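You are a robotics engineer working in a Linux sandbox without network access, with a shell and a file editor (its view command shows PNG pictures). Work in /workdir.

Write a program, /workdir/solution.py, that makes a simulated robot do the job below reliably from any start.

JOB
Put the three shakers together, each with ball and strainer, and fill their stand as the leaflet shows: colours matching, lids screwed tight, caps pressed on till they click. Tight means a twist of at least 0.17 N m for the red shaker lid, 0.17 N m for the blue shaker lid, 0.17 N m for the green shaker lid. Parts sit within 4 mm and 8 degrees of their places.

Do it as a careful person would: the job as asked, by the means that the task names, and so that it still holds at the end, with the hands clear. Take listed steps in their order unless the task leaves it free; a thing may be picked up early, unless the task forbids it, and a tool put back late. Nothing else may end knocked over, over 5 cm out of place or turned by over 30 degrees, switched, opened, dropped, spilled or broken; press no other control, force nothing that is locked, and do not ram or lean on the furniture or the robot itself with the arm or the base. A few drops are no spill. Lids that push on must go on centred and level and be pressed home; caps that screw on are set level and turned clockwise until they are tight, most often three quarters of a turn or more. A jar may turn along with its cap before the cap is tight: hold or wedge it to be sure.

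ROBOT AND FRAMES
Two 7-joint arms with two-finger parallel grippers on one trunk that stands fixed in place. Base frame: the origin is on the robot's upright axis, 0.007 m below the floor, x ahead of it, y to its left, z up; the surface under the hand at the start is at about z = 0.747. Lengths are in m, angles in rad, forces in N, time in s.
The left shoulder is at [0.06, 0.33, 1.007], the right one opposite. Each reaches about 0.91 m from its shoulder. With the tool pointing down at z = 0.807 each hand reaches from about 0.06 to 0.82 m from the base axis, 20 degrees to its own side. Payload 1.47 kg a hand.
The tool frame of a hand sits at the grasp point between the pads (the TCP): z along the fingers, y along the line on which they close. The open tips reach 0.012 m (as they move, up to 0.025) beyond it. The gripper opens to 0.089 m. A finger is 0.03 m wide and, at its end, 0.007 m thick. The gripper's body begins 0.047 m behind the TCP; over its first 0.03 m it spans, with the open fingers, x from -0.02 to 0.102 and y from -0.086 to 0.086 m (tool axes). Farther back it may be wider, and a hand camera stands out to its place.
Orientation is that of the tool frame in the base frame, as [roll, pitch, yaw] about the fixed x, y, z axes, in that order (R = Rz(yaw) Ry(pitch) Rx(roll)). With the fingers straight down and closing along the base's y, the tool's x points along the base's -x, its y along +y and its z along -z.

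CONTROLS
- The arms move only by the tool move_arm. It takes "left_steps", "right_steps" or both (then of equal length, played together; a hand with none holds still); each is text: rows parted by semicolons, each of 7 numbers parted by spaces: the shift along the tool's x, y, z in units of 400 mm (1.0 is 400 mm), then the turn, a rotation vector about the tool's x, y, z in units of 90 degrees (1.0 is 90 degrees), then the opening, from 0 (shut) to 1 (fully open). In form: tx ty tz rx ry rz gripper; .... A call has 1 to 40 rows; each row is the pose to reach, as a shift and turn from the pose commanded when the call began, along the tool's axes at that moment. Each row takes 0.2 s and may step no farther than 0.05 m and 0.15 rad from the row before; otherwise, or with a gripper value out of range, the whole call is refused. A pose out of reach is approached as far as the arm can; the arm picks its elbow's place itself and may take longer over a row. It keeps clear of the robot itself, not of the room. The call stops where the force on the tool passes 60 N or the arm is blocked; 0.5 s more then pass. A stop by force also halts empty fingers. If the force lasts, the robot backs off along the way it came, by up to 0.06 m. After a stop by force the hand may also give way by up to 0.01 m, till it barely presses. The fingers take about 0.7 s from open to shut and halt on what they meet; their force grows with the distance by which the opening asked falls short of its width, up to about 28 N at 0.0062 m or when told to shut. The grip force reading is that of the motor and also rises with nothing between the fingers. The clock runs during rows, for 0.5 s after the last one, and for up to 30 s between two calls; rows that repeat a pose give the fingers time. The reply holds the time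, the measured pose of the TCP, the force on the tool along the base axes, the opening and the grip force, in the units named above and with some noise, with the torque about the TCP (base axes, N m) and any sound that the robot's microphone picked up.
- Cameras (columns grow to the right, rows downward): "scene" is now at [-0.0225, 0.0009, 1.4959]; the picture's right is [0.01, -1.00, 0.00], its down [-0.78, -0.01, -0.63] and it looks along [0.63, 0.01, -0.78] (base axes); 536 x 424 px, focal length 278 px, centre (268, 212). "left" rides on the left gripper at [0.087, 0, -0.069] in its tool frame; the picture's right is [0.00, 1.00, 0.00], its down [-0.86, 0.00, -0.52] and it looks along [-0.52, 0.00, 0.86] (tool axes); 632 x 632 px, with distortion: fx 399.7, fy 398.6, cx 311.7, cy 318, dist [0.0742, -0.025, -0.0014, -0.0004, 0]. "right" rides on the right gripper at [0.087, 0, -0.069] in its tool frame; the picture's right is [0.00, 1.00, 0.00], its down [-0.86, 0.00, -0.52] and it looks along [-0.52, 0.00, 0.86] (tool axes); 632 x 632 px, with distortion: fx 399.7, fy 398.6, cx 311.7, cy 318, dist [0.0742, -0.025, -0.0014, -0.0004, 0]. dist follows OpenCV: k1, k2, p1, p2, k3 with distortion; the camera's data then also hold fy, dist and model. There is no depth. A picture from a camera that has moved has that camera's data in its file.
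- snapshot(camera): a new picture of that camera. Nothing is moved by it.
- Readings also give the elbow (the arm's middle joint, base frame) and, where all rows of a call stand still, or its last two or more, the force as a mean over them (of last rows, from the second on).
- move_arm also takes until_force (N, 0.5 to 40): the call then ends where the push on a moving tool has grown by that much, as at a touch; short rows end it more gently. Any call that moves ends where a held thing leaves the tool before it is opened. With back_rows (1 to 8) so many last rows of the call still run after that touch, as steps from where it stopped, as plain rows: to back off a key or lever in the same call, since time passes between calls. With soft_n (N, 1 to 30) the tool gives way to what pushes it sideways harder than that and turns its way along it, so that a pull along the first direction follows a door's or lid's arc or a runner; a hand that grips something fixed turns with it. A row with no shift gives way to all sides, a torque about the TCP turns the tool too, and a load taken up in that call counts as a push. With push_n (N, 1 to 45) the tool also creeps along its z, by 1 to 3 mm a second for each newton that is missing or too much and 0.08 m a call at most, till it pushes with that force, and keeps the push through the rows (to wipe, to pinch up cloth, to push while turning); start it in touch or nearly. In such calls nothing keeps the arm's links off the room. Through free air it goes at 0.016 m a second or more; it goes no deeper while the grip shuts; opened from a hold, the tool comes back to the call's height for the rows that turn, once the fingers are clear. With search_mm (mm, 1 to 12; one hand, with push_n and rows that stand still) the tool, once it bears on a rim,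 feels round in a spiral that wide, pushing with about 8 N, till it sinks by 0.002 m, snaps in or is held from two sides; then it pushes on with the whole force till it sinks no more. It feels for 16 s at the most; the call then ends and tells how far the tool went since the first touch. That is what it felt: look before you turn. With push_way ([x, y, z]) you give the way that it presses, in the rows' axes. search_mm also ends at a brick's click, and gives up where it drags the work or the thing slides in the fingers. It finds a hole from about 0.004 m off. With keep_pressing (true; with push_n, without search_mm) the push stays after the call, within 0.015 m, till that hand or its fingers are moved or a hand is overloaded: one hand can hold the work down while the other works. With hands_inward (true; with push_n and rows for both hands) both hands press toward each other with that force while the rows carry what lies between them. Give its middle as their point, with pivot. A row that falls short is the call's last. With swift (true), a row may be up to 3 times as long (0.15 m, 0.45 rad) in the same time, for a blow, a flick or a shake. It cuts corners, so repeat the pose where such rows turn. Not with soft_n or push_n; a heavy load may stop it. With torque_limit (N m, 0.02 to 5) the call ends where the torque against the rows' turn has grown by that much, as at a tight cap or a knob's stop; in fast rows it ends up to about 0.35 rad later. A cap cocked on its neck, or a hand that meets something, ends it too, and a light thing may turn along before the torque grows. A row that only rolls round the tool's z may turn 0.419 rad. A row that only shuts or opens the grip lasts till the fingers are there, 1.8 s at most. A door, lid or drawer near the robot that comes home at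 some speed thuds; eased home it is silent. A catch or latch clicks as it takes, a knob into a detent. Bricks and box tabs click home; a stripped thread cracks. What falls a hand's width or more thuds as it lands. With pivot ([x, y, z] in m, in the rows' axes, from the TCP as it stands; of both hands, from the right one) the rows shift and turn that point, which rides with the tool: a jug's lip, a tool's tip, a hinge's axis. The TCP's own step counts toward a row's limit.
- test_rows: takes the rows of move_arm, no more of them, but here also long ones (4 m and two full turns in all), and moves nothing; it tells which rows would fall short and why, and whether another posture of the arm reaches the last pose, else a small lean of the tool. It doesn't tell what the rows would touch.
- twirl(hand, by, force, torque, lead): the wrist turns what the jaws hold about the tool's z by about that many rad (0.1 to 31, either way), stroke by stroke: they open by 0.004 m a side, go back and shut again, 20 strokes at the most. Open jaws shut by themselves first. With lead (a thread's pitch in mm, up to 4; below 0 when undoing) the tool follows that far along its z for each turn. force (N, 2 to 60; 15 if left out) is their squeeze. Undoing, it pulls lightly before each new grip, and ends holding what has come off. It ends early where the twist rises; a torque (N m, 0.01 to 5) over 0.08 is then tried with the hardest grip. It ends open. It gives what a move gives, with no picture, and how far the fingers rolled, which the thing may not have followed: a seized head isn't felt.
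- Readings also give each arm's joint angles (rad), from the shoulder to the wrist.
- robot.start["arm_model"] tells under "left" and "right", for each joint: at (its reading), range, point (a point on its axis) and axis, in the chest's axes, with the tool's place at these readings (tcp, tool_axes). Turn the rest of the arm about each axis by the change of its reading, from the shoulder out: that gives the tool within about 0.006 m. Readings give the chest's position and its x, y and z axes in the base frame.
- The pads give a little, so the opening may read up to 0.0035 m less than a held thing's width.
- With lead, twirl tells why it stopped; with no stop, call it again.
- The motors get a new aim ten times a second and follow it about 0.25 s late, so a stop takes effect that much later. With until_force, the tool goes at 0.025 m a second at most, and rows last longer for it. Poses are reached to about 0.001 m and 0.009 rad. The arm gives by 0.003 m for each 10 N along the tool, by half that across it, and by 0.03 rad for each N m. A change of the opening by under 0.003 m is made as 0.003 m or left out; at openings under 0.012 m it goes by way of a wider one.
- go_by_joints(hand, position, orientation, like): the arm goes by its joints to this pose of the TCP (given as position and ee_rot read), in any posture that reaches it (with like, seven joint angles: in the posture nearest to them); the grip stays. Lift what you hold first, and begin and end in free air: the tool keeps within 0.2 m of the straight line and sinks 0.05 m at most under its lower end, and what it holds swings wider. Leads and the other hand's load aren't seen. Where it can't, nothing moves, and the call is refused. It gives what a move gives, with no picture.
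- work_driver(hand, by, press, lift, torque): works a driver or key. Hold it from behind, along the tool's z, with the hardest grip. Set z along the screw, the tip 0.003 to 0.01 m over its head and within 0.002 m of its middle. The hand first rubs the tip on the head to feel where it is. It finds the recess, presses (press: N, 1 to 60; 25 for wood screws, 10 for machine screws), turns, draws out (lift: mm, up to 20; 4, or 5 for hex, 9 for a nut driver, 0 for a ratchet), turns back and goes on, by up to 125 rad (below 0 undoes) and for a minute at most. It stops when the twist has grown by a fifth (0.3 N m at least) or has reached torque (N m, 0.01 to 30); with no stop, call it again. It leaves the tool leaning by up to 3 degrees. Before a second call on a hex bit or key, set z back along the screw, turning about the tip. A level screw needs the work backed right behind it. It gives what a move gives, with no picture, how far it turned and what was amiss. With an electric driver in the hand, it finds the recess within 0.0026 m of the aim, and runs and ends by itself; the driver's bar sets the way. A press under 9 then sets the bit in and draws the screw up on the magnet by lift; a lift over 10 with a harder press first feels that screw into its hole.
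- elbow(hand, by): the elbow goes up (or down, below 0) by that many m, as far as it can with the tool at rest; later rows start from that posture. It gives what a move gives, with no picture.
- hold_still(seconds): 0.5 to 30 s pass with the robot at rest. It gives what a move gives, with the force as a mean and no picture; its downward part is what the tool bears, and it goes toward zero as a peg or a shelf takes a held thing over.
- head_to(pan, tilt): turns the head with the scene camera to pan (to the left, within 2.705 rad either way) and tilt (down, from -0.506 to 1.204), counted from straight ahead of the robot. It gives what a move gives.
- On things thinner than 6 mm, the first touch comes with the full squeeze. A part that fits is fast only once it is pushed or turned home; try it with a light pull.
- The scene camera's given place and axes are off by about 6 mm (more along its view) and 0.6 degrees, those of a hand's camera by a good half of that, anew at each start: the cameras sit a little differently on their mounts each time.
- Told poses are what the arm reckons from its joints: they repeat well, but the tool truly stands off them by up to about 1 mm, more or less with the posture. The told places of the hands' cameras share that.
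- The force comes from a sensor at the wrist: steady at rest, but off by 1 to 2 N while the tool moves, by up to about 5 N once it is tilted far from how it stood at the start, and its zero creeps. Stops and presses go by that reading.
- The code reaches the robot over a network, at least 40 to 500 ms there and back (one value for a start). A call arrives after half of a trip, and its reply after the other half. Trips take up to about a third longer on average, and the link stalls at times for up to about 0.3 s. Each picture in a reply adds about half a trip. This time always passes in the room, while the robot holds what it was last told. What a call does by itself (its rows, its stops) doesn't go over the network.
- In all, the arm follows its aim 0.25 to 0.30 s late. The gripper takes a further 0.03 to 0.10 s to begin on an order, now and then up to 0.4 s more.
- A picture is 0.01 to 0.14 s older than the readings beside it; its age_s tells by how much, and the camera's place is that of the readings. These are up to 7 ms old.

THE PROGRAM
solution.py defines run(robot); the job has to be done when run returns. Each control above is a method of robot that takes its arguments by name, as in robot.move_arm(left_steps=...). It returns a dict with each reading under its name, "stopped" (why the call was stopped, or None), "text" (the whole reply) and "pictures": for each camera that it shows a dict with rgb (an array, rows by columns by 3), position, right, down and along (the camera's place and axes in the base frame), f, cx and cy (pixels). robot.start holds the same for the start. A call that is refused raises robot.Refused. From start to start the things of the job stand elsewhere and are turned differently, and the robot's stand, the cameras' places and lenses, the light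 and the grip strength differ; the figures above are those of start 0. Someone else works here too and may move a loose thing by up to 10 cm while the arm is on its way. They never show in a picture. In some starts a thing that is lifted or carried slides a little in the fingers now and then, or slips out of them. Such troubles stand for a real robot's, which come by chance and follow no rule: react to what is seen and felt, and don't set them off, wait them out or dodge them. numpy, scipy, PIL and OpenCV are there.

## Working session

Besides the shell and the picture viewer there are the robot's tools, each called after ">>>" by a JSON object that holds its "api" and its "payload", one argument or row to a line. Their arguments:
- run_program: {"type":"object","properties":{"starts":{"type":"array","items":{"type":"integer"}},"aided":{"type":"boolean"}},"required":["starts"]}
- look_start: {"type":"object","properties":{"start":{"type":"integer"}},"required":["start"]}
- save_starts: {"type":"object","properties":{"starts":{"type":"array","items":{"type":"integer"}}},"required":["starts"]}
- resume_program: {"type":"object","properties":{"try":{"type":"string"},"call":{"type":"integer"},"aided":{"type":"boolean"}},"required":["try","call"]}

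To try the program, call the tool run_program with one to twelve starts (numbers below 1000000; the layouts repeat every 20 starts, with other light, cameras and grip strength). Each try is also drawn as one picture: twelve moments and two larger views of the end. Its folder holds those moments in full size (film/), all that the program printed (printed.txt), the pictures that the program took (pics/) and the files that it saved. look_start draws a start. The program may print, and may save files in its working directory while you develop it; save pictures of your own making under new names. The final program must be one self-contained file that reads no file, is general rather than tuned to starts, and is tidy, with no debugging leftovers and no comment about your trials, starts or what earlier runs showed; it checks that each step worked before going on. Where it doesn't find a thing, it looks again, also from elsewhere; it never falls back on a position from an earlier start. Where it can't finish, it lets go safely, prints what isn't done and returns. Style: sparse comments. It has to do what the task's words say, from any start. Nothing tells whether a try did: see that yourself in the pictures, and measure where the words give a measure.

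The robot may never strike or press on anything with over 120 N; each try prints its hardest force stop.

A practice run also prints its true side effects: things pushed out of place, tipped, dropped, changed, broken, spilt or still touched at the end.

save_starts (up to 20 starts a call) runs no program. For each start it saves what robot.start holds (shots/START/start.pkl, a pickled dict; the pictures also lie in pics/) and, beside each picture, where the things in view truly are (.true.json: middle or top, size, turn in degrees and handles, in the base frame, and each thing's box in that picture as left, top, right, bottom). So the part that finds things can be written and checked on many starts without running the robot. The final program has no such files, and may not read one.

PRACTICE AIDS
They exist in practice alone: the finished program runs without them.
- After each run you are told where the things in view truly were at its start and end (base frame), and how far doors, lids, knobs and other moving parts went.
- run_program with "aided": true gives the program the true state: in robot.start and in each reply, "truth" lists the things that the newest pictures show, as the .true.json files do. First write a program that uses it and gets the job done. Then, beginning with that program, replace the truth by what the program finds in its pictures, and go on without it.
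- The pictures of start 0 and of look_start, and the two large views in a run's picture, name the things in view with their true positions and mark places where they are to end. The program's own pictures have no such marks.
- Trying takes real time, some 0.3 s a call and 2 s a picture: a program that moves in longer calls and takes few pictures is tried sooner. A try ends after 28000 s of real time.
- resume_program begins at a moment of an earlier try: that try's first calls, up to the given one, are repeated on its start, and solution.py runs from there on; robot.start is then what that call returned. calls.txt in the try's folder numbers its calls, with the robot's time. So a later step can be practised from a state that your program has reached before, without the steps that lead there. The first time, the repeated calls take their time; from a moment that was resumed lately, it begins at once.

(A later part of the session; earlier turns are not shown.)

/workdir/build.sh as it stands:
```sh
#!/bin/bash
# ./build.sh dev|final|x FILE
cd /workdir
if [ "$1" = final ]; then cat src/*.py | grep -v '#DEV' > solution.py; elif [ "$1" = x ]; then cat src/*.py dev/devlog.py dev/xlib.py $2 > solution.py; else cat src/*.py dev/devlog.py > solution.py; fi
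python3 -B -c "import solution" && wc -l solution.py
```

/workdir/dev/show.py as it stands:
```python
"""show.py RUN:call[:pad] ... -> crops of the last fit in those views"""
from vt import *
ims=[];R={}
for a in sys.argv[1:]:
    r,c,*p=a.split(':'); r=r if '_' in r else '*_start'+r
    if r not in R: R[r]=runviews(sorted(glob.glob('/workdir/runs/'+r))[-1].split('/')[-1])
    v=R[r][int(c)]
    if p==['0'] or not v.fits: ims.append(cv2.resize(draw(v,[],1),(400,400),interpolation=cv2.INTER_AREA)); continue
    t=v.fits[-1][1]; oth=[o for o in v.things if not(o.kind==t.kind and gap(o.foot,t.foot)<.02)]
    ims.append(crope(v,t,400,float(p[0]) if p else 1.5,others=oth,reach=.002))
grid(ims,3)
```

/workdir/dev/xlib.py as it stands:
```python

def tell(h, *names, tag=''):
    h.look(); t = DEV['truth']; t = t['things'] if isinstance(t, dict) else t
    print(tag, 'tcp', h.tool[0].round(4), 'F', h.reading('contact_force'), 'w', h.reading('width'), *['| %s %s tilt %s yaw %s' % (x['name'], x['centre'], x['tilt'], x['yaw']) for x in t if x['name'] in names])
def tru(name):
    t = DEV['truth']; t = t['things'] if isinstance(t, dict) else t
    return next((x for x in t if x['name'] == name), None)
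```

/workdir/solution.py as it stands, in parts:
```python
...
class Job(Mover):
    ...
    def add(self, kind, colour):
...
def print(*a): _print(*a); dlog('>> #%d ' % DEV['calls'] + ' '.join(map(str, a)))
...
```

```bash
cd /workdir && cat src/c_motion.py; grep -n "" runs/043_start103/log.txt | awk -F: '$1>0' | sed -n '/#43[0-9]/,$p' | cut -c1-200 | head -70
```

```text
@dataclass
class Pose:
    """A tool pose with level jaws: the fingers lean outward by the tilt, in the direction of the yaw."""
    place: np.ndarray
    yaw: float = 0.0
    tilt: float = 0.0

    @property
    def axes(self):
        c, s, ct, st = np.cos(self.yaw), np.sin(self.yaw), np.cos(self.tilt), np.sin(self.tilt)
        return np.array([[c * ct, s, c * st], [s * ct, -c, s * st], [st, 0, -ct]])

    @property
    def ahead(self):
        return np.array([np.cos(self.yaw), np.sin(self.yaw), 0.0])

    def shifted(self, by):
        return replace(self, place=self.place + by)

    def towards(self, end, step, swing):
        """Even steps from here to the end pose."""
        way, yaw, tilt = end.place - self.place, end.yaw - self.yaw, end.tilt - self.tilt
        n = 1 + int(max(np.linalg.norm(way) / step, np.hypot(yaw, tilt) / swing))
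        return [Pose(self.place + s * way, self.yaw + s * yaw, self.tilt + s * tilt) for s in np.arange(1, n + 1) / n]


def grip_pose(thing, yaw, tilt, grip=None):
    width, height, depth = grip or thing.grip
    lowest = thing.bottom + FINGER_ROOM / (1 + thing.fallen) + depth * np.cos(tilt) + 0.015 * abs(np.sin(tilt))
    pose = Pose(thing.at(height), yaw, tilt)
    return pose.shifted(pose.axes[:, 2] * (depth - tip_length(width)) + UP * max(0, lowest - pose.place[2]))


def eye_pose(eye, yaw, tilt):
    pose = Pose(np.array(eye, float), yaw, tilt)
    return pose.shifted(-pose.axes @ CAMERA)


@cache
def hand_points(width):
    y, tip = width / 2, tip_length(width)
    blocks = (((-0.015, 0.015), (y, y + 0.007), (tip - 0.012, tip), 0.008),
              ((-0.015, 0.015), (y, y + 0.014), (tip - 0.042, tip - 0.012), 0.015),
              ((-0.015, 0.015), (y, y + 0.021), (tip - 0.06, tip - 0.042), 0.015),
              ((-0.02, 0.02), (0.01, y + 0.043), (-0.085, -0.047), 0.02),
              ((-0.055, 0.04), (0.012, 0.052), (-0.325, -0.077), 0.026),
              ((0.02, 0.112), (0.008, 0.025), (-0.11, -0.053), 0.02))
    half = np.vstack([corners(*(np.linspace(a, b, 2 + int((b - a) / step - 0.01)) for a, b in spans))
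                      for *spans, step in blocks])
    return np.vstack([half, half * (1, -1, 1)])


class Link:
    """The robot and its latest readings."""

    def __init__(self, robot):
        self.robot, self.reply = robot, robot.start

    def ask(self, control, **arguments):
        try:
            return getattr(self.robot, control)(**arguments)
        except self.robot.Refused as refusal:
            raise Trouble(f"{control} was refused ({refusal})") from None

    def move(self, control, **arguments):
        self.reply = self.ask(control, **arguments)
        return self.reply

    def picture(self, camera):
        return self.ask("snapshot", camera=camera)["pictures"][camera]


class Hand:
    def __init__(self, link, name):
        self.link, self.name, self.side = link, name, SIDES[name]
        self.shoulder = np.array([0.06, 0.33 * self.side, 1.007])
        self.home = Pose(np.array([0.3, 0.5 * self.side, 1.1]))
        self.camera = Camera()
        self.opening = OPEN
        self.load = self.in_hand = self.aim = self.pose = None
        self.heard = ""
        self.sync(self.roll)

    def reading(self, name):
        return np.array(self.link.reply[f"{self.name}_{name}"], float)

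    def sync(self, yaw):
        """Takes the measured pose for the commanded one, with the full turns of this yaw."""
        place, axes = self.aim = self.tool
        measured = np.arctan2(axes[0, 1], -axes[1, 1])
        self.pose = Pose(place, yaw + wrap(measured - yaw), np.arctan2(axes[2, 0], -axes[2, 2]))

    @property
    def roll(self):
        return self.side * self.reading("joint angles")[6]

    @property
    def tool(self):
        return self.reading("position"), Rotation.from_euler("xyz", self.reading("ee_rot")).as_matrix()

    @property
    def links(self):
        """Points inside the wrist and the forearm, from the joint angles."""
        model, joints = self.link.robot.start["arm_model"][self.name], []
        axes, shift = np.eye(3), np.array(self.link.robot.start["chest position"])
        for point, axis, angle in zip(model["point"], model["axis"], self.reading("joint angles") - model["at"]):
            joints.append((axes @ point + shift, self.side * axes @ axis))
            axes = axes @ turn(np.multiply(axis, angle))
            shift = joints[-1][0] - axes @ point
        (_, back), (wrist, outward) = joints[4:6]
        return wrist + np.array([(0, -0.025), (0, 0.055), (0.06, 0.055), (0.11, 0.03), (0.15, 0), (0.22, 0), (0.3, 0)]) @ (back, outward)

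    def take(self, thing):
        """Notes where the thing sits in the fingers."""
        place, axes = self.tool
        self.heard = ""
        self.load, self.in_hand = thing, replace(thing, foot=(thing.foot - place) @ axes, axes=axes.T @ thing.axes)

    def carrying(self, foot, yaw, lean=0.0):
        """The pose that holds the load with its foot at this place, upright or leaning back."""
        axis = self.in_hand.axes[:, 2]
        pose = Pose(foot, yaw, MID_TILT + wrap(np.arctan2(axis[0], -axis[2]) - MID_TILT) + lean)
        return pose.shifted(-pose.axes @ self.in_hand.foot)

    def look(self):
        return View(self.link.picture(self.name), self.camera, self.tool, float(self.reading("width")))

    def play(self, poses, **options):
        place, axes = self.aim
        rows = np.array([(*(pose.place - place) @ axes / 0.4, *Rotation.from_matrix(axes.T @ pose.axes).as_rotvec() / (np.pi / 2))
                         for pose in poses])
        parts = 1 + int(max(np.linalg.norm(rows[0, :3]) / 0.12, np.linalg.norm(rows[0, 3:]) / 0.094))
        rows = np.vstack([np.outer(np.arange(1, parts) / parts, rows[0]), rows])
        steps = ";".join(" ".join(f"{value:.6f}" for value in (*row, min(self.opening / OPEN, 1.0))) for row in rows)
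        reply = self.link.move("move_arm", **{f"{self.name}_steps": steps}, **options)
        place, axes = self.tool
        self.pose = poses[-1]
        self.heard += reply["text"].partition("heard:")[2].partition("\n")[0]
        miss = place - self.pose.place, Rotation.from_matrix(axes @ self.pose.axes.T).as_rotvec()
        arrived = not reply["stopped"] and np.linalg.norm(miss[0]) < 0.005 and np.linalg.norm(miss[1]) < 0.05
        if arrived:
            # Each call lands with its own small error, so only a part of the miss belongs to the aim.
            self.aim = self.pose.place + 0.4 * miss[0], turn(0.4 * miss[1]) @ self.pose.axes
        else:
            self.sync(min(poses, key=lambda pose: np.linalg.norm(pose.place - place) + np.linalg.norm(pose.axes - axes)).yaw)
        if self.load:
            self.load.foot, self.load.axes = place + axes @ self.in_hand.foot, axes @ self.in_hand.axes
            if self.reading("width") < self.load.grip[0] - 0.007:
                lost, self.load = self.load, None
                raise Trouble(f"the {lost} slipped out of the fingers")
        return arrived

    def follow(self, path, step=0.035, swing=0.13, **options):
        """Moves through the poses and tells whether it got to the last."""
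        poses = [pose for start, end in zip([self.pose] + path, path) for pose in start.towards(end, step, swing)]
        poses.append(path[-1])
        count = min(38, int(2.8 / swing))
        return all(self.play(poses[i:i + count], **options) for i in range(0, len(poses), count))

    def go(self, *path, **options):
        if not self.follow(list(path), **options):
            raise Trouble(f"the {self.name} arm fell short ({self.link.reply['stopped'] or 'out of reach'})")

    def lower(self, pose, step=0.005):
        """Sinks towards the pose until it touches something. Gives the height that is left."""
        for _ in range(4):
            before = self.pose.place[2]
            if self.follow([pose], step=step, swing=0.07, until_force=3 + 200 * step) or before - self.pose.place[2] < 0.0015:
                break
            if self.pose.place[2] - pose.place[2] < 0.005:
                break
        return self.tool[0][2] - pose.place[2]

    def screw(self, by, torque):
        """Turns what is between the jaws clockwise, stroke by stroke. Tells whether the twist rose to the torque."""
        offset = self.pose.yaw - self.roll
        reply = self.link.move("twirl", hand=self.name, by=by, lead=PITCH * 1000, torque=torque, force=20)
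        dev_say(self, f"   twirl {reply['stopped']} {reply.get('fingers rolled')} dz {(self.tool[0][2] - self.pose.place[2]) * 1000:.1f}")  #DEV
        self.sync(offset + self.roll)
        return "torque" in (reply["stopped"] or "")

    @property
    def twisted(self):
        shoulder, forearm, wrist = self.reading("joint angles")[[0, 4, 5]]
        return shoulder > 1.5 or abs(forearm) > 1.8 or wrist < 0

    def unwind(self):
        """Brings the arm, at home, back into its usual posture, if need be by way of a place nearby."""
        turned = Rotation.from_matrix(self.home.axes).as_euler("xyz").tolist()
        for shift in ((0, 0, 0), (0.12, 0, 0.06), (0.1, -0.15, 0.12), (0, 0.08, 0.15)):
            if np.abs(self.reading("joint angles") - REST).max() > 0.6:
                with suppress(Trouble):
                    place = self.home.place + np.multiply(shift, (1, self.side, 1))
                    self.link.move("go_by_joints", hand=self.name, position=place.tolist(), orientation=turned, like=list(REST))
                    self.sync(0.0)
                    self.go(self.home)

    def raise_elbow(self, height):
        by = height - self.reading("elbow")[2]
        if by > 0.01:
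            self.link.move("elbow", hand=self.name, by=float(by))
            self.aim = self.tool

    def jaws(self, opening):
        self.opening = opening
        self.play([self.pose] * 4)
        return float(self.reading("width"))

    def bearing(self, place):
        return np.arctan2(place[1] - self.shoulder[1], place[0] - self.shoulder[0])

    def wrist(self, pose):
        along = pose.axes[:, 2]
        flange = pose.place - 0.247 * along
        back = self.shoulder - flange
        return flange + 0.076 * unit(back - along * (back @ along))

    def slack(self, pose):
        """How much farther the arm could stretch, or fold. The upper arm doesn't swing inward of straight ahead."""
        way = self.wrist(pose) - self.shoulder
        stretch, inward = np.linalg.norm(way), max(0.11, 0.09 * way[0] - self.side * way[1])
        along = np.sqrt(max(stretch ** 2 - inward ** 2, 0))
        return min(0.338 - np.hypot(along - 0.293, inward - 0.0525), stretch - 0.17)

    def within_reach(self, pose):
        for _ in range(60):
            if self.slack(pose) >= 0:
                break
            inward = np.sign(gap(self.wrist(pose), self.shoulder) - 0.3) * unit((self.shoulder - pose.place) * (1, 1, 0))
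            pose = pose.shifted(0.004 * inward)
        return pose

    def clearance(self, pose, width, obstacles, load=None):
        points = hand_points(round(float(min(width, OPEN)), 3))
        if load:
            points = np.vstack([points, load.skin()])
        points = points @ pose.axes.T + pose.place
        wrist = self.wrist(pose)
        back = unit(self.shoulder + UP * 0.1 - wrist)
        ways = np.outer((0, 0.06, 0.12, 0.18), back), np.outer((-0.07, -0.14), pose.axes[:, 2])
        hanging = pose.place - pose.axes @ (0.076 * (pose.tilt < 1.5), 0, 0.247)
        inward = self.side * np.cross(UP, back)
        forearm = np.vstack([wrist + np.vstack(ways) - 0.025 * inward, wrist + 0.02 * inward, hanging])
        spine = pose.place - np.outer((0.04, 0.13, 0.22), pose.axes[:, 2])
        room = 0.1
        for thing in obstacles:
            rough = thing.distance(np.vstack([forearm, spine, points[-1]]))
            room = min(room, rough[:8].min() - 0.065, thing.distance(points).min() if rough[8:].min() < 0.16 else room)
        return room

    def route(self, end, obstacles):
        """The lowest way to the pose that keeps clear of things."""
        load = self.in_hand if self.load else None
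        width = self.reading("width") if load else max(self.opening, self.reading("width"))
        wanted = min(0.025, *(0.8 * self.clearance(pose, width, obstacles, load) for pose in (self.pose, end)))
        low, best = max(self.pose.place[2], end.place[2]), (-1.0, None)
        for z in np.arange(low, max(low, 1.12) + 0.05, 0.04):
            turns = [self.pose] + [pose.shifted(UP * (z - pose.place[2])) for pose in (self.pose, end)] + [end]
            legs = [[self.within_reach(pose) for pose in a.towards(b, 0.034, 0.125)] for a, b in zip(turns, turns[1:])]
            room = min(self.clearance(pose, width, obstacles, load) for leg in legs for pose in leg)
            if room > best[0]:
                best = room, [pose for leg in legs for pose in leg + leg[-1:]] + [end]
            if room >= wanted:
                break
        if best[0] < min(0.003, wanted - 0.003):
            raise Trouble(f"there is no clear way for the {self.name} hand")
        return best[1]

    def best_yaw(self, thing, tilt, room, obstacles, budget):
        """The cost and yaw of the best grip on the thing with this tilt, with the jaws opened by room."""
        bearing, best = self.bearing(thing.foot), (np.inf, None)
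        offs = sorted(np.arange(-11, 12) * 0.2, key=abs)
        if thing.fallen and thing.lean < 3:
            offs = [wrap(np.arctan2(thing.axes[1, 2], thing.axes[0, 2]) + np.pi * (tilt > MID_TILT) - bearing)]
        for off in offs:
            cost = abs(off) * (0.15 + 0.4 * abs(tilt))
            if cost >= min(budget, best[0]) or abs(off) * max(abs(tilt), 0.45) > 1.1:
                break
            pose = grip_pose(thing, bearing + off, tilt)
            slack = min(self.slack(pose), self.slack(pose.shifted(UP * HOVER)))
            if slack > 0:
                clear = self.clearance(pose, thing.grip[0] + room, obstacles)
                cost += 12 * max(0, 0.03 - slack) + (max(0, 0.026 - clear) / 0.018) ** 2
                if clear > 0.005 and cost < best[0]:
                    best = cost, pose.yaw
        return best

167:   #433 seen red cap d(0.2 -0.5 1.6) lean0.0 q0.97
168:   #435 seen red cap d(-0.1 -0.0 -0.1) lean0.0 q1.00
169:   #437 seen red cap d(-0.4 0.6 -0.3) lean0.0 q1.00
170:   ! #439 ['heard: thud', 'stopped in row 8 (left hand): the held thing left the tool; the commanded pose is now the measured one']
171:>> #439 red shaker's cap: the red cap slipped out of the fingers
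172:   ! #440 ['heard: thud']
173:   #488 found red cap 0.40 [0.374 0.7   0.748] l1.54 y0.0 | -11.35 [0.256 0.701 0.748] l1.57 y1.7
174:stand up red cap [0.374 0.7   0.748] lean 1.54 left t-0.25 y0.0 |#488 1144s thud thud
175:   #490 seen red cap d(-4.7 0.1 -0.0) lean88.3 q0.20
176:>> #490 red cap upright: the red cap is not where it was
177:stand up red cap [0.374 0.7   0.748] lean 1.54 left t-0.25 y0.0 |#538 1265s thud thud
178:   #540 seen red cap d(0.8 0.7 -0.0) lean88.3 q0.18
179:>> #540 red cap upright: the red cap is not where it was
180:   #588 stock red cap d(-0.3 0.4 -0.0) q0.58
181:   #588 found red cap -7.45 [0.374 0.701 0.748] l1.56 y0.1 | -10.90 [0.37  0.702 0.748] l1.57 y2.8
182:>> #588 the red cap is not to be seen; looking again
183:   #634 stock red cap d(-0.8 -0.0 -0.0) q0.55
184:   #634 found red cap -4.40 [0.41  0.753 0.747] l1.57 y0.5 | -7.50 [0.408 0.757 0.748] l1.55 y-2.8
185:>> #634 the red cap is not to be seen; looking again
186:   #680 stock red cap d(-0.8 -0.0 -0.0) q0.55
187:   #680 found red cap -4.40 [0.41  0.753 0.747] l1.57 y0.5 | -7.50 [0.408 0.757 0.748] l1.55 y-2.8
188:>> #680 the red cap is not to be seen; looking again
189:>> #680 Stopped because not every part could be found. Not done: red cap upright, red shaker's cap, red cap clicked, blue shaker's cap, blue cap clicked, green shaker's cap, green cap clicked, tub
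190:cpu 96
```

```bash
cd /workdir && python3 dev/show.py 043_start103:490 043_start103:437 ; sed -n 436,442p runs/043_start103/calls.txt | cut -c1-400; ls runs/043_start103
```

```text
436 1033.7 s move_arm
437 1033.8 s snapshot
438 1035.6 s move_arm
439 1037.8 s move_arm
440 1039.2 s move_arm
441 1040.8 s move_arm
442 1041.9 s move_arm
calls.txt
dev.pkl
film
film.png
log.txt
pics
printed.txt
solution.py
```

View /workdir/dev/m.png

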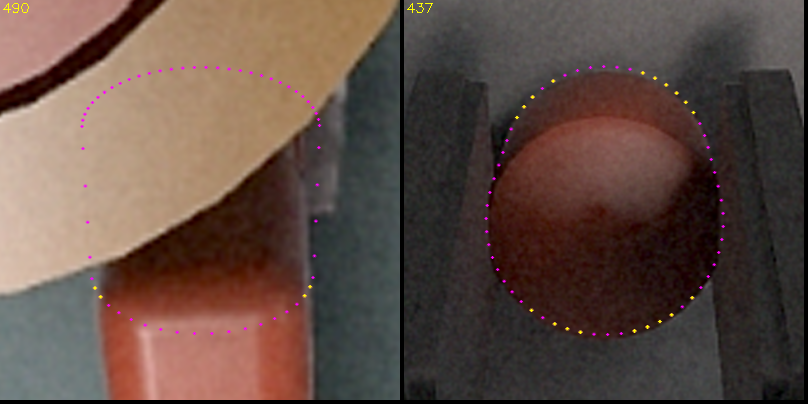

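```bash
cd /workdir && ./build.sh final && grep -n "dev_\|DEV\|LOG" solution.py; python3 -m pyflakes solution.py 2>&1 | head; cat src/b_vision.py
```

```text
1637 solution.py
python3.13: No module named pyflakes
class Camera:
    """What has been learnt about a camera: its shift and turn on the mount, and its colour cast."""

    def __init__(self):
        self.mount = np.zeros(6)
        self.gains = np.ones(3, np.float32)


class View:
    def __init__(self, picture, camera, tool=None, width=OPEN):
        self.picture, self.camera, self.tool, self.width = picture, camera, tool, width
        self.told_axes = Rotation.from_matrix(np.array([picture[k] for k in ("right", "down", "along")]).T).as_matrix()
        self.told_eye = np.array(picture["position"], float)
        self.inks = {}
        self.clear = self.finger_mask()

    @property
    def eye(self):
        return self.told_eye + self.told_axes @ self.camera.mount[:3]

    def project(self, points, nudge=0.0):
        pic, mount = self.picture, self.camera.mount + nudge
        q = ((points - self.told_eye) @ self.told_axes - mount[:3]) @ turn(mount[3:])
        depth = np.maximum(q[..., 2], np.hypot(q[..., 0], q[..., 1]) / 1.7)
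        x, y = q[..., 0] / depth, q[..., 1] / depth
        k1, k2, p1, p2, k3 = pic.get("dist", (0, 0, 0, 0, 0))
        rr = x * x + y * y
        edge = np.minimum(rr, 1.5)
        k = 1 + edge * (k1 + edge * (k2 + edge * k3))
        u = pic["cx"] + pic["f"] * (x * k + 2 * p1 * x * y + p2 * (rr + 2 * x * x))
        v = pic["cy"] + pic.get("fy", pic["f"]) * (y * k + p1 * (rr + 2 * y * y) + 2 * p2 * x * y)
        return np.stack([u, v], -1)

    def finger_mask(self):
        mask = np.ones(self.picture["rgb"].shape[:2], np.uint8)
        if self.tool is not None:
            place, axes = self.tool
            y, z = self.width / 2, tip_length(self.width)
            pad = corners((-0.0155, 0.0155), (y, y + 0.008), (z, z - 0.05))
            back = corners((-0.0155, 0.0155), (y, y + 0.014), (z - 0.014, z - 0.05))
            link = np.vstack([corners((-0.013, 0.013), (y, y + 0.02), (z - 0.041, z - 0.07)),
                              corners((-0.013, 0.013), (y + 0.047,), (z - 0.065, z - 0.09))])
            for side in (1, -1):
                for block in (pad, back, link):
                    hull = cv2.convexHull(self.project(block * (1, side, 1) @ axes.T + place).astype(np.int32))
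                    cv2.fillConvexPoly(mask, hull, 0)
        margin = 7 if self.camera.mount.any() or self.tool is None else 31
        return cv2.erode(mask, np.ones((margin, margin), np.uint8)).astype(np.float32)

    def ink(self, name):
        """A picture that is high on things of the named colour."""
        if name not in self.inks:
            r, g, b = cv2.split(cv2.GaussianBlur(self.picture["rgb"].astype(np.float32), (0, 0), 0.8) * self.camera.gains)
            formulas = {"red": lambda: np.minimum(r - 2 * g + b, r - np.maximum(g, b)),
                        "green": lambda: g - np.maximum(r, b),
                        "blue": lambda: b - np.maximum(r, g),
                        "wood": lambda: np.minimum(r - b, 3 * np.minimum(g - b, r - g)),
                        "tint": lambda: np.ptp([r, g, b], axis=0),
                        "pale": lambda: np.maximum(1.5 * (np.minimum(r, b) - np.median(g[self.clear > 0])), r - g),
                        "mesh": lambda: 2 * ripple((r + g + b) / 3, 4),
                        "black": lambda: 400 - (r + g + b) / 3,
                        "white": lambda: (r + g + b) / 3}
            self.inks[name] = np.maximum(formulas[name](), 0)
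        return self.inks[name]

    def pixel_size(self, point):
        return np.linalg.norm(point - self.eye) / self.picture["f"]


def sample(image, pixels):
    pixels = pixels.astype(np.float32).reshape(len(pixels), -1, 2)
    return cv2.remap(image, pixels[..., 0], pixels[..., 1], cv2.INTER_LINEAR)


def disc(radius):
    size = 2 * int(round(radius)) + 1
    return cv2.getStructuringElement(cv2.MORPH_ELLIPSE, (size, size))


def ripple(grey, radius):
    """How much the brightness swings within fine patterns."""
    return cv2.morphologyEx(grey, cv2.MORPH_CLOSE, disc(radius)) - cv2.morphologyEx(grey, cv2.MORPH_OPEN, disc(radius))


class Plan:
    """A view drawn onto a level plane, as if seen from straight above."""

    def __init__(self, view, z, centre, half, step=0.001, stretch=np.eye(2)):
        self.view, self.z, self.step, self.stretch = view, z, step, stretch
        self.origin = np.array(centre[:2]) - stretch @ (half, half)
        grid = np.mgrid[:int(2 * half / step), :int(2 * half / step)].T @ (step * stretch) + self.origin
        self.points = np.dstack([grid, np.full(grid.shape[:2], z)])
        self.pixels = view.project(self.points)
        self.clear = sample(view.clear, self.pixels) > 0.99
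        self.light = self.ink("white")

    def ink(self, name):
        return sample(self.view.ink(name), self.pixels)

    def share(self, name):
        return self.ink(name) / (self.light + 6) * self.clear

    def point(self, cell):
        return np.array([*(self.origin + self.stretch @ cell * self.step), self.z])

    def shadow(self, thing):
        """The cells that the thing covers."""
        mask, eye = np.zeros(self.clear.shape, np.uint8), self.view.eye
        for r, z0, z1 in DRUMS[thing.kind]:
            way = thing.world(np.vstack([circle(r, z0, n=25), circle(r, z1, n=25)])) - eye
            cells = (eye[:2] + way[:, :2] * (self.z - eye[2]) / np.minimum(way[:, 2:], -0.01) - self.origin) / self.step
            cv2.fillConvexPoly(mask, cv2.convexHull(np.round(cells).astype(np.int32)), 1)
        return (mask > 0) & self.clear

    def ring_match(self, radii):
        """How well each cell does as the centre of rings that are bright inside (outside, if negative)."""
        log = np.log(self.light + 8)
        slope = np.dstack([cv2.Sobel(log, -1, 1, 0), cv2.Sobel(log, -1, 0, 1)]) / 8
        slope *= (cv2.erode(self.clear.astype(np.uint8), disc(2)) / (np.linalg.norm(slope, axis=2) + 0.025))[..., None]
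        n = int(max(np.abs(radii)) / self.step) + 3
        way = np.mgrid[-n:n + 1, -n:n + 1].T
        bands = sum(np.sign(r) * np.exp(-(np.linalg.norm(way, axis=2) - abs(r) / self.step) ** 2) for r in radii)
        kernel = -unit(way) * (bands / np.abs(bands).sum())[..., None]
        return sum(cv2.filter2D(slope[..., i], -1, kernel[..., i]) for i in (0, 1))

    def peaks(self, score, least, apart=0.015):
        best = cv2.dilate(score, np.ones((2 * int(apart / self.step) + 1,) * 2, np.uint8))
        return [(float(score[r, c]), self.point((c, r))) for r, c in np.argwhere((score >= best) & (score > least))]


def spot_coloured(plan, colour, kinds):
    """Things of one colour, told apart by how their silhouettes cover the coloured patches."""
    share, found = plan.share(colour), []
    masks = [cv2.morphologyEx((share > least).astype(np.uint8), cv2.MORPH_OPEN, disc(2)) for least in (0.14, 0.24, 0.36)]
    for contour in (c for mask in masks for c in cv2.findContours(mask, cv2.RETR_EXTERNAL, cv2.CHAIN_APPROX_SIMPLE)[0]):
        if cv2.contourArea(contour) * plan.step ** 2 < 3e-4:
            continue
        patch = cv2.drawContours(np.zeros_like(masks[0]), [contour], -1, 1, -1) > 0
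        centre = plan.point(np.argwhere(patch).mean(0)[::-1])
        tried = []
        for kind in kinds:
            thing = Thing(kind, colour, centre)
            scale = 1 - thing.height / 2 / (plan.view.eye[2] - plan.z)
            thing.foot = centre + (1 - scale) * (plan.view.eye - centre) * (1, 1, 0)
            for _ in range(4):
                shadow = plan.shadow(thing)
                if not 0.4 < shadow.sum() / patch.sum() < 2.5:
                    break
                tried.append(((shadow & patch).sum() / (shadow | patch).sum(), thing))
                thing = replace(thing, foot=thing.foot + scale * (centre - plan.point(np.argwhere(shadow).mean(0)[::-1])))
        score, thing = max(tried, key=lambda t: t[0], default=(0, None))
        if score > 0.7:
            found.append((score, thing))
    return [(score, thing) for score, thing in found if not any(s > score and gap(t.foot, thing.foot) < 0.03 for s, t in found)]


def spot_balls(view, floor, centre, half, on_grey=False):
    """Round patches of fine bright wire with plain table around them."""
    radius = DRUMS["ball"][0][0]
    slope = (centre[:2] - view.eye[:2]) / (view.eye[2] - floor - radius)
    stretch = np.eye(2) + np.outer(unit(slope), unit(slope)) * (np.sqrt(1 + slope @ slope) - 1)
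    plan = Plan(view, floor + radius, centre, half, stretch=stretch)
    grey, clear = np.clip(plan.light, 0, 255).astype(np.uint8), cv2.erode(plan.clear.astype(np.uint8), disc(1))
    ground = cv2.medianBlur(grey, 45) + np.float32(10)
    busy = np.where(clear, np.clip(ripple(grey, 3) / ground / 0.13 - 0.35, 0, 1), np.float32(0.4))
    glint = cv2.morphologyEx(grey, cv2.MORPH_TOPHAT, disc(3)) / ground * (grey + np.float32(10) > 1.04 * ground) * clear
    out = np.linalg.norm(np.mgrid[-26:27, -26:27], axis=0) * plan.step
    inside, around = (out < radius) * (0.3 + out / radius), (out > radius + 0.002) & (out < radius + 0.009)
    score = cv2.filter2D(busy, -1, inside / inside.sum() - around / around.sum())
    score *= np.minimum(cv2.blur((glint > 0.06).astype(np.float32), (31, 31)) / 0.06, 1)
    score *= ground < 1.55 * np.percentile(view.ink("white")[::4, ::4], 75)
    if on_grey:
        score *= cv2.blur(np.float32(plan.share("tint") > 0.2), (101, 101)) < 0.45
    return [(s, Thing("ball", "wire", p - UP * radius)) for s, p in plan.peaks(score, 0.25)]


def spot(view, kind, floor, on_grey=False):
    """Likely upright things of one kind that stand at the height floor, as (score, thing)."""
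    if kind == "ball":
        return spot_balls(view, floor, view.eye, 0.36, on_grey)
    if kind in ("strainer", "tub"):
        z, radii, least = (0.003, (0.0225, -0.0195, 0.0135, -0.011), 0.3) if kind == "strainer" else (0.084, (0.027,), 0.42)
        plan = Plan(view, floor + z, view.eye, 0.36)
        return [(s, Thing(kind, "white", p - UP * z)) for s, p in plan.peaks(plan.ring_match(radii), least)]
    plan = Plan(view, floor, view.eye, 0.46, 0.0015)
    kinds = ("cap", "lid", kind)
    return [hit for colour in COLOURS for hit in spot_coloured(plan, colour, kinds)]


@dataclass
class Edges:
    """Points of a thing's outline, with the edge that the picture shows near each."""
    view: View
    points: np.ndarray
    normals: np.ndarray
    targets: np.ndarray
    looked: int

    def errors(self, thing, nudge=0.0):
        return ((self.view.project(thing.world(self.points), nudge) - self.targets) * self.normals).sum(1)

    def close(self, thing, pixels):
        return (np.abs(self.errors(thing)) < max(pixels, 0.0006 / self.view.pixel_size(thing.middle))).sum()


def find_edges(view, thing, reach, others=()):
    reach = max(2.5, reach / view.pixel_size(thing.middle))
    offsets = np.arange(-np.ceil(reach) - 1.5, np.ceil(reach) + 1.6, 0.5)
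    eye, parts, looked = view.eye, [], 0
    others = [other for other in others if other.hides(np.linspace(thing.foot, thing.at(thing.height), 5), eye, thing.radius).any()]
    for line, ink in thing.outline(eye):
        points = (line[1:] + line[:-1]) / 2
        world = thing.world(points)
        pixels = view.project(world)
        normals = unit(np.diff(view.project(thing.world(line)), axis=0))[:, ::-1] * (-1, 1)
        strips = pixels[:, None] + offsets[:, None] * normals[:, None]
        shown = sample(view.clear, strips).min(1) > 0.99
        if shown.any():
            shown &= ~thing.hides(world, eye, -0.0005)
            for other in others:
                shown &= ~other.hides(world, eye, 0.002)
        profile = sample(view.ink(ink), strips)
        fall = profile[:, :-2] - profile[:, 2:]
        before, here, after = fall[:, :-2], fall[:, 1:-1], fall[:, 2:]
        merit = here * (here >= before) * (here > after) * np.exp(-0.7 * (offsets[2:-2] / reach) ** 2)
        at = np.arange(len(points)), merit.argmax(1)
        shift = offsets[2:-2][at[1]] + 0.25 * (after[at] - before[at]) / np.maximum(2 * here[at] - before[at] - after[at], 1e-6)
        good = shown & (merit[at] > 0.6 + 0.012 * sample(view.ink("white"), pixels)[:, 0])
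        parts.append((points[good], normals[good], (pixels + shift[:, None] * normals)[good]))
        looked += shown.sum()
    return Edges(view, *map(np.concatenate, zip(*parts)), looked)


def slopes(function):
    """Derivatives of a function of a small shift and turn."""
    here = function(np.zeros(6))
    return np.stack([(function(step) - here) / 1e-5 for step in np.eye(6) * 1e-5], -1)


def robust_step(jacobian, errors, drift, spread):
    """The step that cancels the errors (pixels), held back by the expected spread of each unknown."""
    step, stiffness = np.zeros(len(spread)), 1 / np.maximum(spread, 1e-7) ** 2
    for scale in (4.0, 2.0, 1.0, 0.6, 0.6):
        weighted = jacobian.T / (1 + ((errors + jacobian @ step) / scale) ** 2)
        step = -np.linalg.solve(weighted @ jacobian + np.diag(stiffness), weighted @ errors + stiffness * drift)
    return step


def fit(views, thing, spread, reach=0.005, others=(), frame=np.eye(3)):
    """Snaps a thing's outline onto the pictures. Gives the thing and the share of the outline that was found."""
    if thing.kind == "ball":
        hits = [hit for view in views if gap(view.eye, thing.foot) < 0.36 for hit in spot_balls(view, thing.foot[2], thing.foot, 0.06)]
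        rated = agree(views, [hit for hit in hits if gap(hit[1].foot, thing.foot) < 2 * reach], others)
        return rated[0][::-1] if rated else (thing, 0.0)
    drift, basis = np.zeros(6), np.kron(np.eye(2), frame)
    for share in (1, 0.7, 0.4, 0.2, 0.1):
        found = [find_edges(view, thing, reach * share, others) for view in views]
        views = [edges.view for edges in found if edges.looked] or views[:1]

        def errors(step):
            moved = thing.moved(basis @ step)
            return np.concatenate([edges.errors(moved) for edges in found])

        step = robust_step(slopes(errors), errors(np.zeros(6)), drift, np.array(spread, float))
        thing, drift = thing.moved(basis @ step), drift + step
    close, looked = sum(edges.close(thing, 1.2) for edges in found), sum(edges.looked for edges in found)
    # A load may hide nearly all of the stand, which then has the benefit of the doubt.
    return thing, (close + (thing.kind == "stand") * 0.5 * max(30 - looked, 0)) / max(looked, 30)


def calibrate(views, things):
    """Adjusts the cameras' mounts, the table's height and the things' places until all views agree."""
    cameras = list(dict.fromkeys(view.camera for view in views))
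    marks = [thing for thing in things if thing.kind in ("stand", "lid", "cap", "strainer", "tub")]
    first = 6 * len(cameras)
    spread = np.array(([0.003] * 3 + [0.006] * 3) * len(cameras) + [0.02] * (3 * len(marks) + 1))
    sights = [(i, thing, view) for i, thing in enumerate(marks) for view in views]
    sights += [(None, Fingers("fingers", "black", *view.tool), View(view.picture, view.camera)) for view in views]
    for reach in (0.008, 0.006, 0.004, 0.003, 0.002, 0.001, 0.001):
        rows, errors = [], []
        for i, thing, view in sights:
            edges = find_edges(view, thing, reach / 2) if i is None else find_edges(view, thing, reach, set(things) - {thing})
            if len(edges.points) < 20:
                continue
            block, k = np.zeros((len(edges.points), len(spread))), 6 * cameras.index(view.camera)
            block[:, k:k + 6] = slopes(lambda step: edges.errors(thing, step))
            if i is not None:
                by_thing = slopes(lambda step: edges.errors(thing.moved(step)))
                block[:, first + 3 * i:first + 3 * i + 3] = by_thing[:, (0, 1, 5)] * (1, 1, thing.kind == "stand")
                block[:, -1] = by_thing[:, 2]
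            rows.append(block)
            errors.append(edges.errors(thing))
        drift = np.concatenate([camera.mount for camera in cameras] + [np.zeros(len(spread) - first)])
        step = robust_step(np.vstack(rows), np.concatenate(errors), drift, spread)
        for k, camera in enumerate(cameras):
            camera.mount = camera.mount + step[6 * k:6 * k + 6]
        for thing, (x, y, yaw) in zip(marks, step[first:-1].reshape(-1, 3)):
            thing.foot, thing.axes = thing.foot + (x, y, 0), turn(UP * yaw) @ thing.axes
        for thing in things:
            thing.foot = thing.foot + UP * step[-1]
    for view in views:
        view.clear = view.finger_mask()
    return np.median(np.abs(np.concatenate(errors)))


def balance_colours(views, floor):
    """Takes the table for grey."""
    for camera in {view.camera for view in views}:
        own, tones = [view for view in views if view.camera is camera], []
        for view in own:
            plan = Plan(view, floor, (0.56, 0.0), 0.16, 0.004)
            tones.append(sample(view.picture["rgb"], plan.pixels)[plan.clear] + 1.0)
        tones = np.vstack(tones)
        camera.gains = np.median(tones.mean(1, keepdims=True) / tones, axis=0).astype(np.float32)
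        for view in own:
            view.inks.clear()


def match_from_above(views, shapes, z, band, others=()):
    """The shapes, shifted to where their silhouettes at the height z fit their colour in all views, best first."""
    ink, cover, count, found = {"tub": "pale", "strainer": "mesh"}.get(shapes[0].kind, shapes[0].colour), 0, 0, []
    for view in views:
        plan = Plan(view, z, (0.66, 0.0), 0.8, 0.003)
        cover, count = cover + np.clip(plan.share(ink) / 0.3 - 0.5, 0, 1), count + plan.clear
    cover = cover / np.maximum(count, 1)
    free = np.min([other.distance(plan.points) > 0.008 for other in others] + [cover >= 0], axis=0)
    for shape in shapes:
        cells = (shape.skin() - shape.middle)[:, :2] / plan.step
        n = int(np.abs(cells).max()) + band + 2
        hull = cv2.convexHull(np.round(16 * (cells + n)).astype(np.int32))
        mask = cv2.fillConvexPoly(np.zeros((2 * n + 1,) * 2, np.uint8), hull, 1, shift=4)
        inside, around = mask - cv2.erode(mask, disc(band)), cv2.dilate(mask, disc(band)) - mask
        score = cv2.filter2D(cover, -1, inside / inside.sum() - around / around.sum()) * free
        found += [(s, replace(shape, foot=shape.foot + (p - shape.middle) * (1, 1, 0))) for s, p in plan.peaks(score, 0.2, 0.06)]
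    return sorted(found, key=lambda hit: -hit[0])


def spot_fallen(views, thing, floor, others):
    """Likely poses of a thing that has fallen onto the table."""
    for lean in RESTS[thing.kind]:
        shape = replace(thing, foot=np.zeros(3), axes=turn((0, lean, 0)))
        yaws = np.radians(np.arange(0, 360, 15 if 0 < lean < 3 else 360))
        shapes = [replace(shape, foot=UP * (floor - shape.bottom), axes=turn(UP * yaw) @ shape.axes) for yaw in yaws]
        hits = match_from_above(views, shapes, shapes[0].middle[2], 3, others)
        hits.sort(key=lambda hit: gap(hit[1].foot, thing.foot) - hit[0])
        yield from (shape for _, shape in hits[:len(yaws) + 2])


def weigh(views, thing, spread, others=()):
    """Fits the thing to the nearest views. Gives how much more of its outline shows than would by chance, and the thing."""
    views = sorted(views, key=lambda view: np.linalg.norm(view.eye - thing.middle) - shows(view, thing, ()))[:6]
    thing, share = fit(views, thing, spread, 0.008, others)
    found = [find_edges(view, thing, 0, others) for view in views]
    return (share > 0.5) * sum(edges.close(thing, 0.8) - 0.35 * edges.looked for edges in found) - 15, thing


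def spot_stand(views, floor):
    shapes = [Thing("stand", "wood", UP * floor, turn(UP * yaw)) for yaw in np.radians(np.arange(0, 180, 2))]
    hits = [stand for score, stand in match_from_above(views, shapes, floor + BOXES["stand"][2], 5) if score > 0.45]

    def labels_seen(stand):
        side = [view for view in views if stand.local(view.eye)[1] < -0.1]
        return sum(sample(view.ink(colour), view.project(stand.world(corners([HOLES[colour][0]], [-0.045], (0.008, 0.016, 0.024))))).sum()
                   for view in side for colour in COLOURS)

    return max(hits[0], hits[0].moved(HALF_TURN), key=labels_seen) if hits else None


def spot_leaflet(view, floor):
    """The best match of the leaflet's outline to a bright sheet in the picture."""
    a, b, h = BOXES["leaflet"]
    edge = np.vstack([line[2::5] for line, _ in Thing("leaflet", "white", np.zeros(3)).outline(UP)]) - UP * h
    inward = -0.007 * np.sign(edge) * (np.abs(edge) > (a - 1e-6, b - 1e-6, 1))
    middles = corners(np.arange(0.6, 1.15, 0.007), np.arange(-0.6, 0.6, 0.007), [floor + b * np.sin(LEAFLET_LEAN)])
    log, best = np.log(view.ink("white") + 8), (0, None)
    for yaw in np.radians(np.arange(-120, -59, 3)):
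        axes = turn(UP * yaw) @ turn((LEAFLET_LEAN, 0, 0))
        inner, outer = (sample(log, view.project(middles[:, None] + (edge + s * inward) @ axes.T)) for s in (1, -1))
        score = (np.clip((inner - outer) / 0.25, -1, 1) * (outer > 0)).mean(1)
        if score.max() > best[0]:
            best = score.max(), Thing("leaflet", "white", middles[score.argmax()] - h * axes[:, 2], axes)
    return best[1] if best[0] > 0.45 else None


def wire_in(view, cup):
    """How much the brightness varies on the cup's floor, seen from above."""
    light = Plan(view, cup.foot[2] + 0.021, cup.foot, 0.011, 0.0005).light
    return light.std() / (light.mean() + 6)


def shows(view, thing, others):
    points = thing.world(circle(thing.radius, thing.height / 2, n=9))
    hidden = sum(other.hides(points, view.eye, 0.0) for other in others)
    return gap(view.eye, thing.foot) < 0.36 and np.all(sample(view.clear, view.project(points)) > 0.99) and not np.any(hidden)


def agree(views, hits, others):
    """Merges the hits of several views and rates each place by the views that should show it, best first."""
    hits = [(score, thing) for score, thing in hits if all(other.distance(thing.middle) > thing.radius * 0.85 for other in others)]
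    rated = []
    while hits:
        groups = [[hit for hit in hits if gap(hit[1].foot, thing.foot) < 0.012] for _, thing in hits]
        group = max(groups, key=lambda g: sum(score for score, _ in g))
        hits = [hit for hit in hits if hit not in group]
        thing = replace(group[0][1], foot=np.median([t.foot for _, t in group], axis=0))
        chances = max(len(group), sum(shows(view, thing, others) for view in views))
        rated.append((sum(score for score, _ in group) / min(chances + 1, len(views)), thing))
    return sorted(rated, key=lambda hit: -hit[0])
```

```bash
cd /workdir && cat > dev/lint.py <<'E'
import ast,re,collections
src=open('/workdir/solution.py').read()
t=ast.parse(src)
words=collections.Counter(re.findall(r'\w+',src))
names=set()
for n in ast.walk(t):
    if isinstance(n,(ast.FunctionDef,ast.ClassDef)): names.add(n.name)
    elif isinstance(n,ast.Name) and isinstance(n.ctx,ast.Store): names.add(n.id)
    elif isinstance(n,ast.alias): names.add(n.asname or n.name)
    elif isinstance(n,ast.arg): names.add(n.arg)
    elif isinstance(n,ast.Attribute) and isinstance(n.ctx,ast.Store): names.add(n.attr)
print('once:',sorted(n for n in names if words[n]<2))
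for f in ast.walk(t):
    if isinstance(f,ast.FunctionDef):
        st={n.id for n in ast.walk(f) if isinstance(n,ast.Name) and isinstance(n.ctx,ast.Store)}|{a.arg for a in f.args.args}
        ld={n.id for n in ast.walk(f) if isinstance(n,ast.Name) and isinstance(n.ctx,ast.Load)}
        u=st-ld-{'_','self'}
        if u: print(f.name,f.lineno,u)
L=src.split('\n')
print('max len',max(map(len,L)), sum(len(l)>130 for l in L),'over 130')
print('triple blank',[i for i in range(len(L)-3) if not(L[i] or L[i+1] or L[i+2])])
print([ (i+1,l.strip()) for i,l in enumerate(L) if '#' in l])
E
python3 dev/lint.py
```

```text
once: ['__str__']
hides 284 {'eye', 'margin'}
outline 287 {'eye'}
max len 147 18 over 130
triple blank [985]
[(21, '# Round parts are stacks of drums (radius, bottom, top); rings are edges (radius, height) on top,'), (22, '# with a negative radius where the material lies outside.'), (44, '# The leans at which a part comes to rest after a fall.'), (55, "# Width between the pads, height of the grip and how far the finger tips reach past the part's axis."), (79, '# Height over the rim, shift and lean of a part that dips one side past the rim, is drawn against it and levels out.'), (83, '# How far a fit may shift and turn a thing, and the share of an outline that proves it.'), (92, '# Camera places, yaws and tilts from which the left hand looks over the table; the right one mirrors them.'), (557, '# A load may hide nearly all of the stand, which then has the benefit of the doubt.'), (842, '# Each call lands with its own small error, so only a part of the miss belongs to the aim.')]
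```

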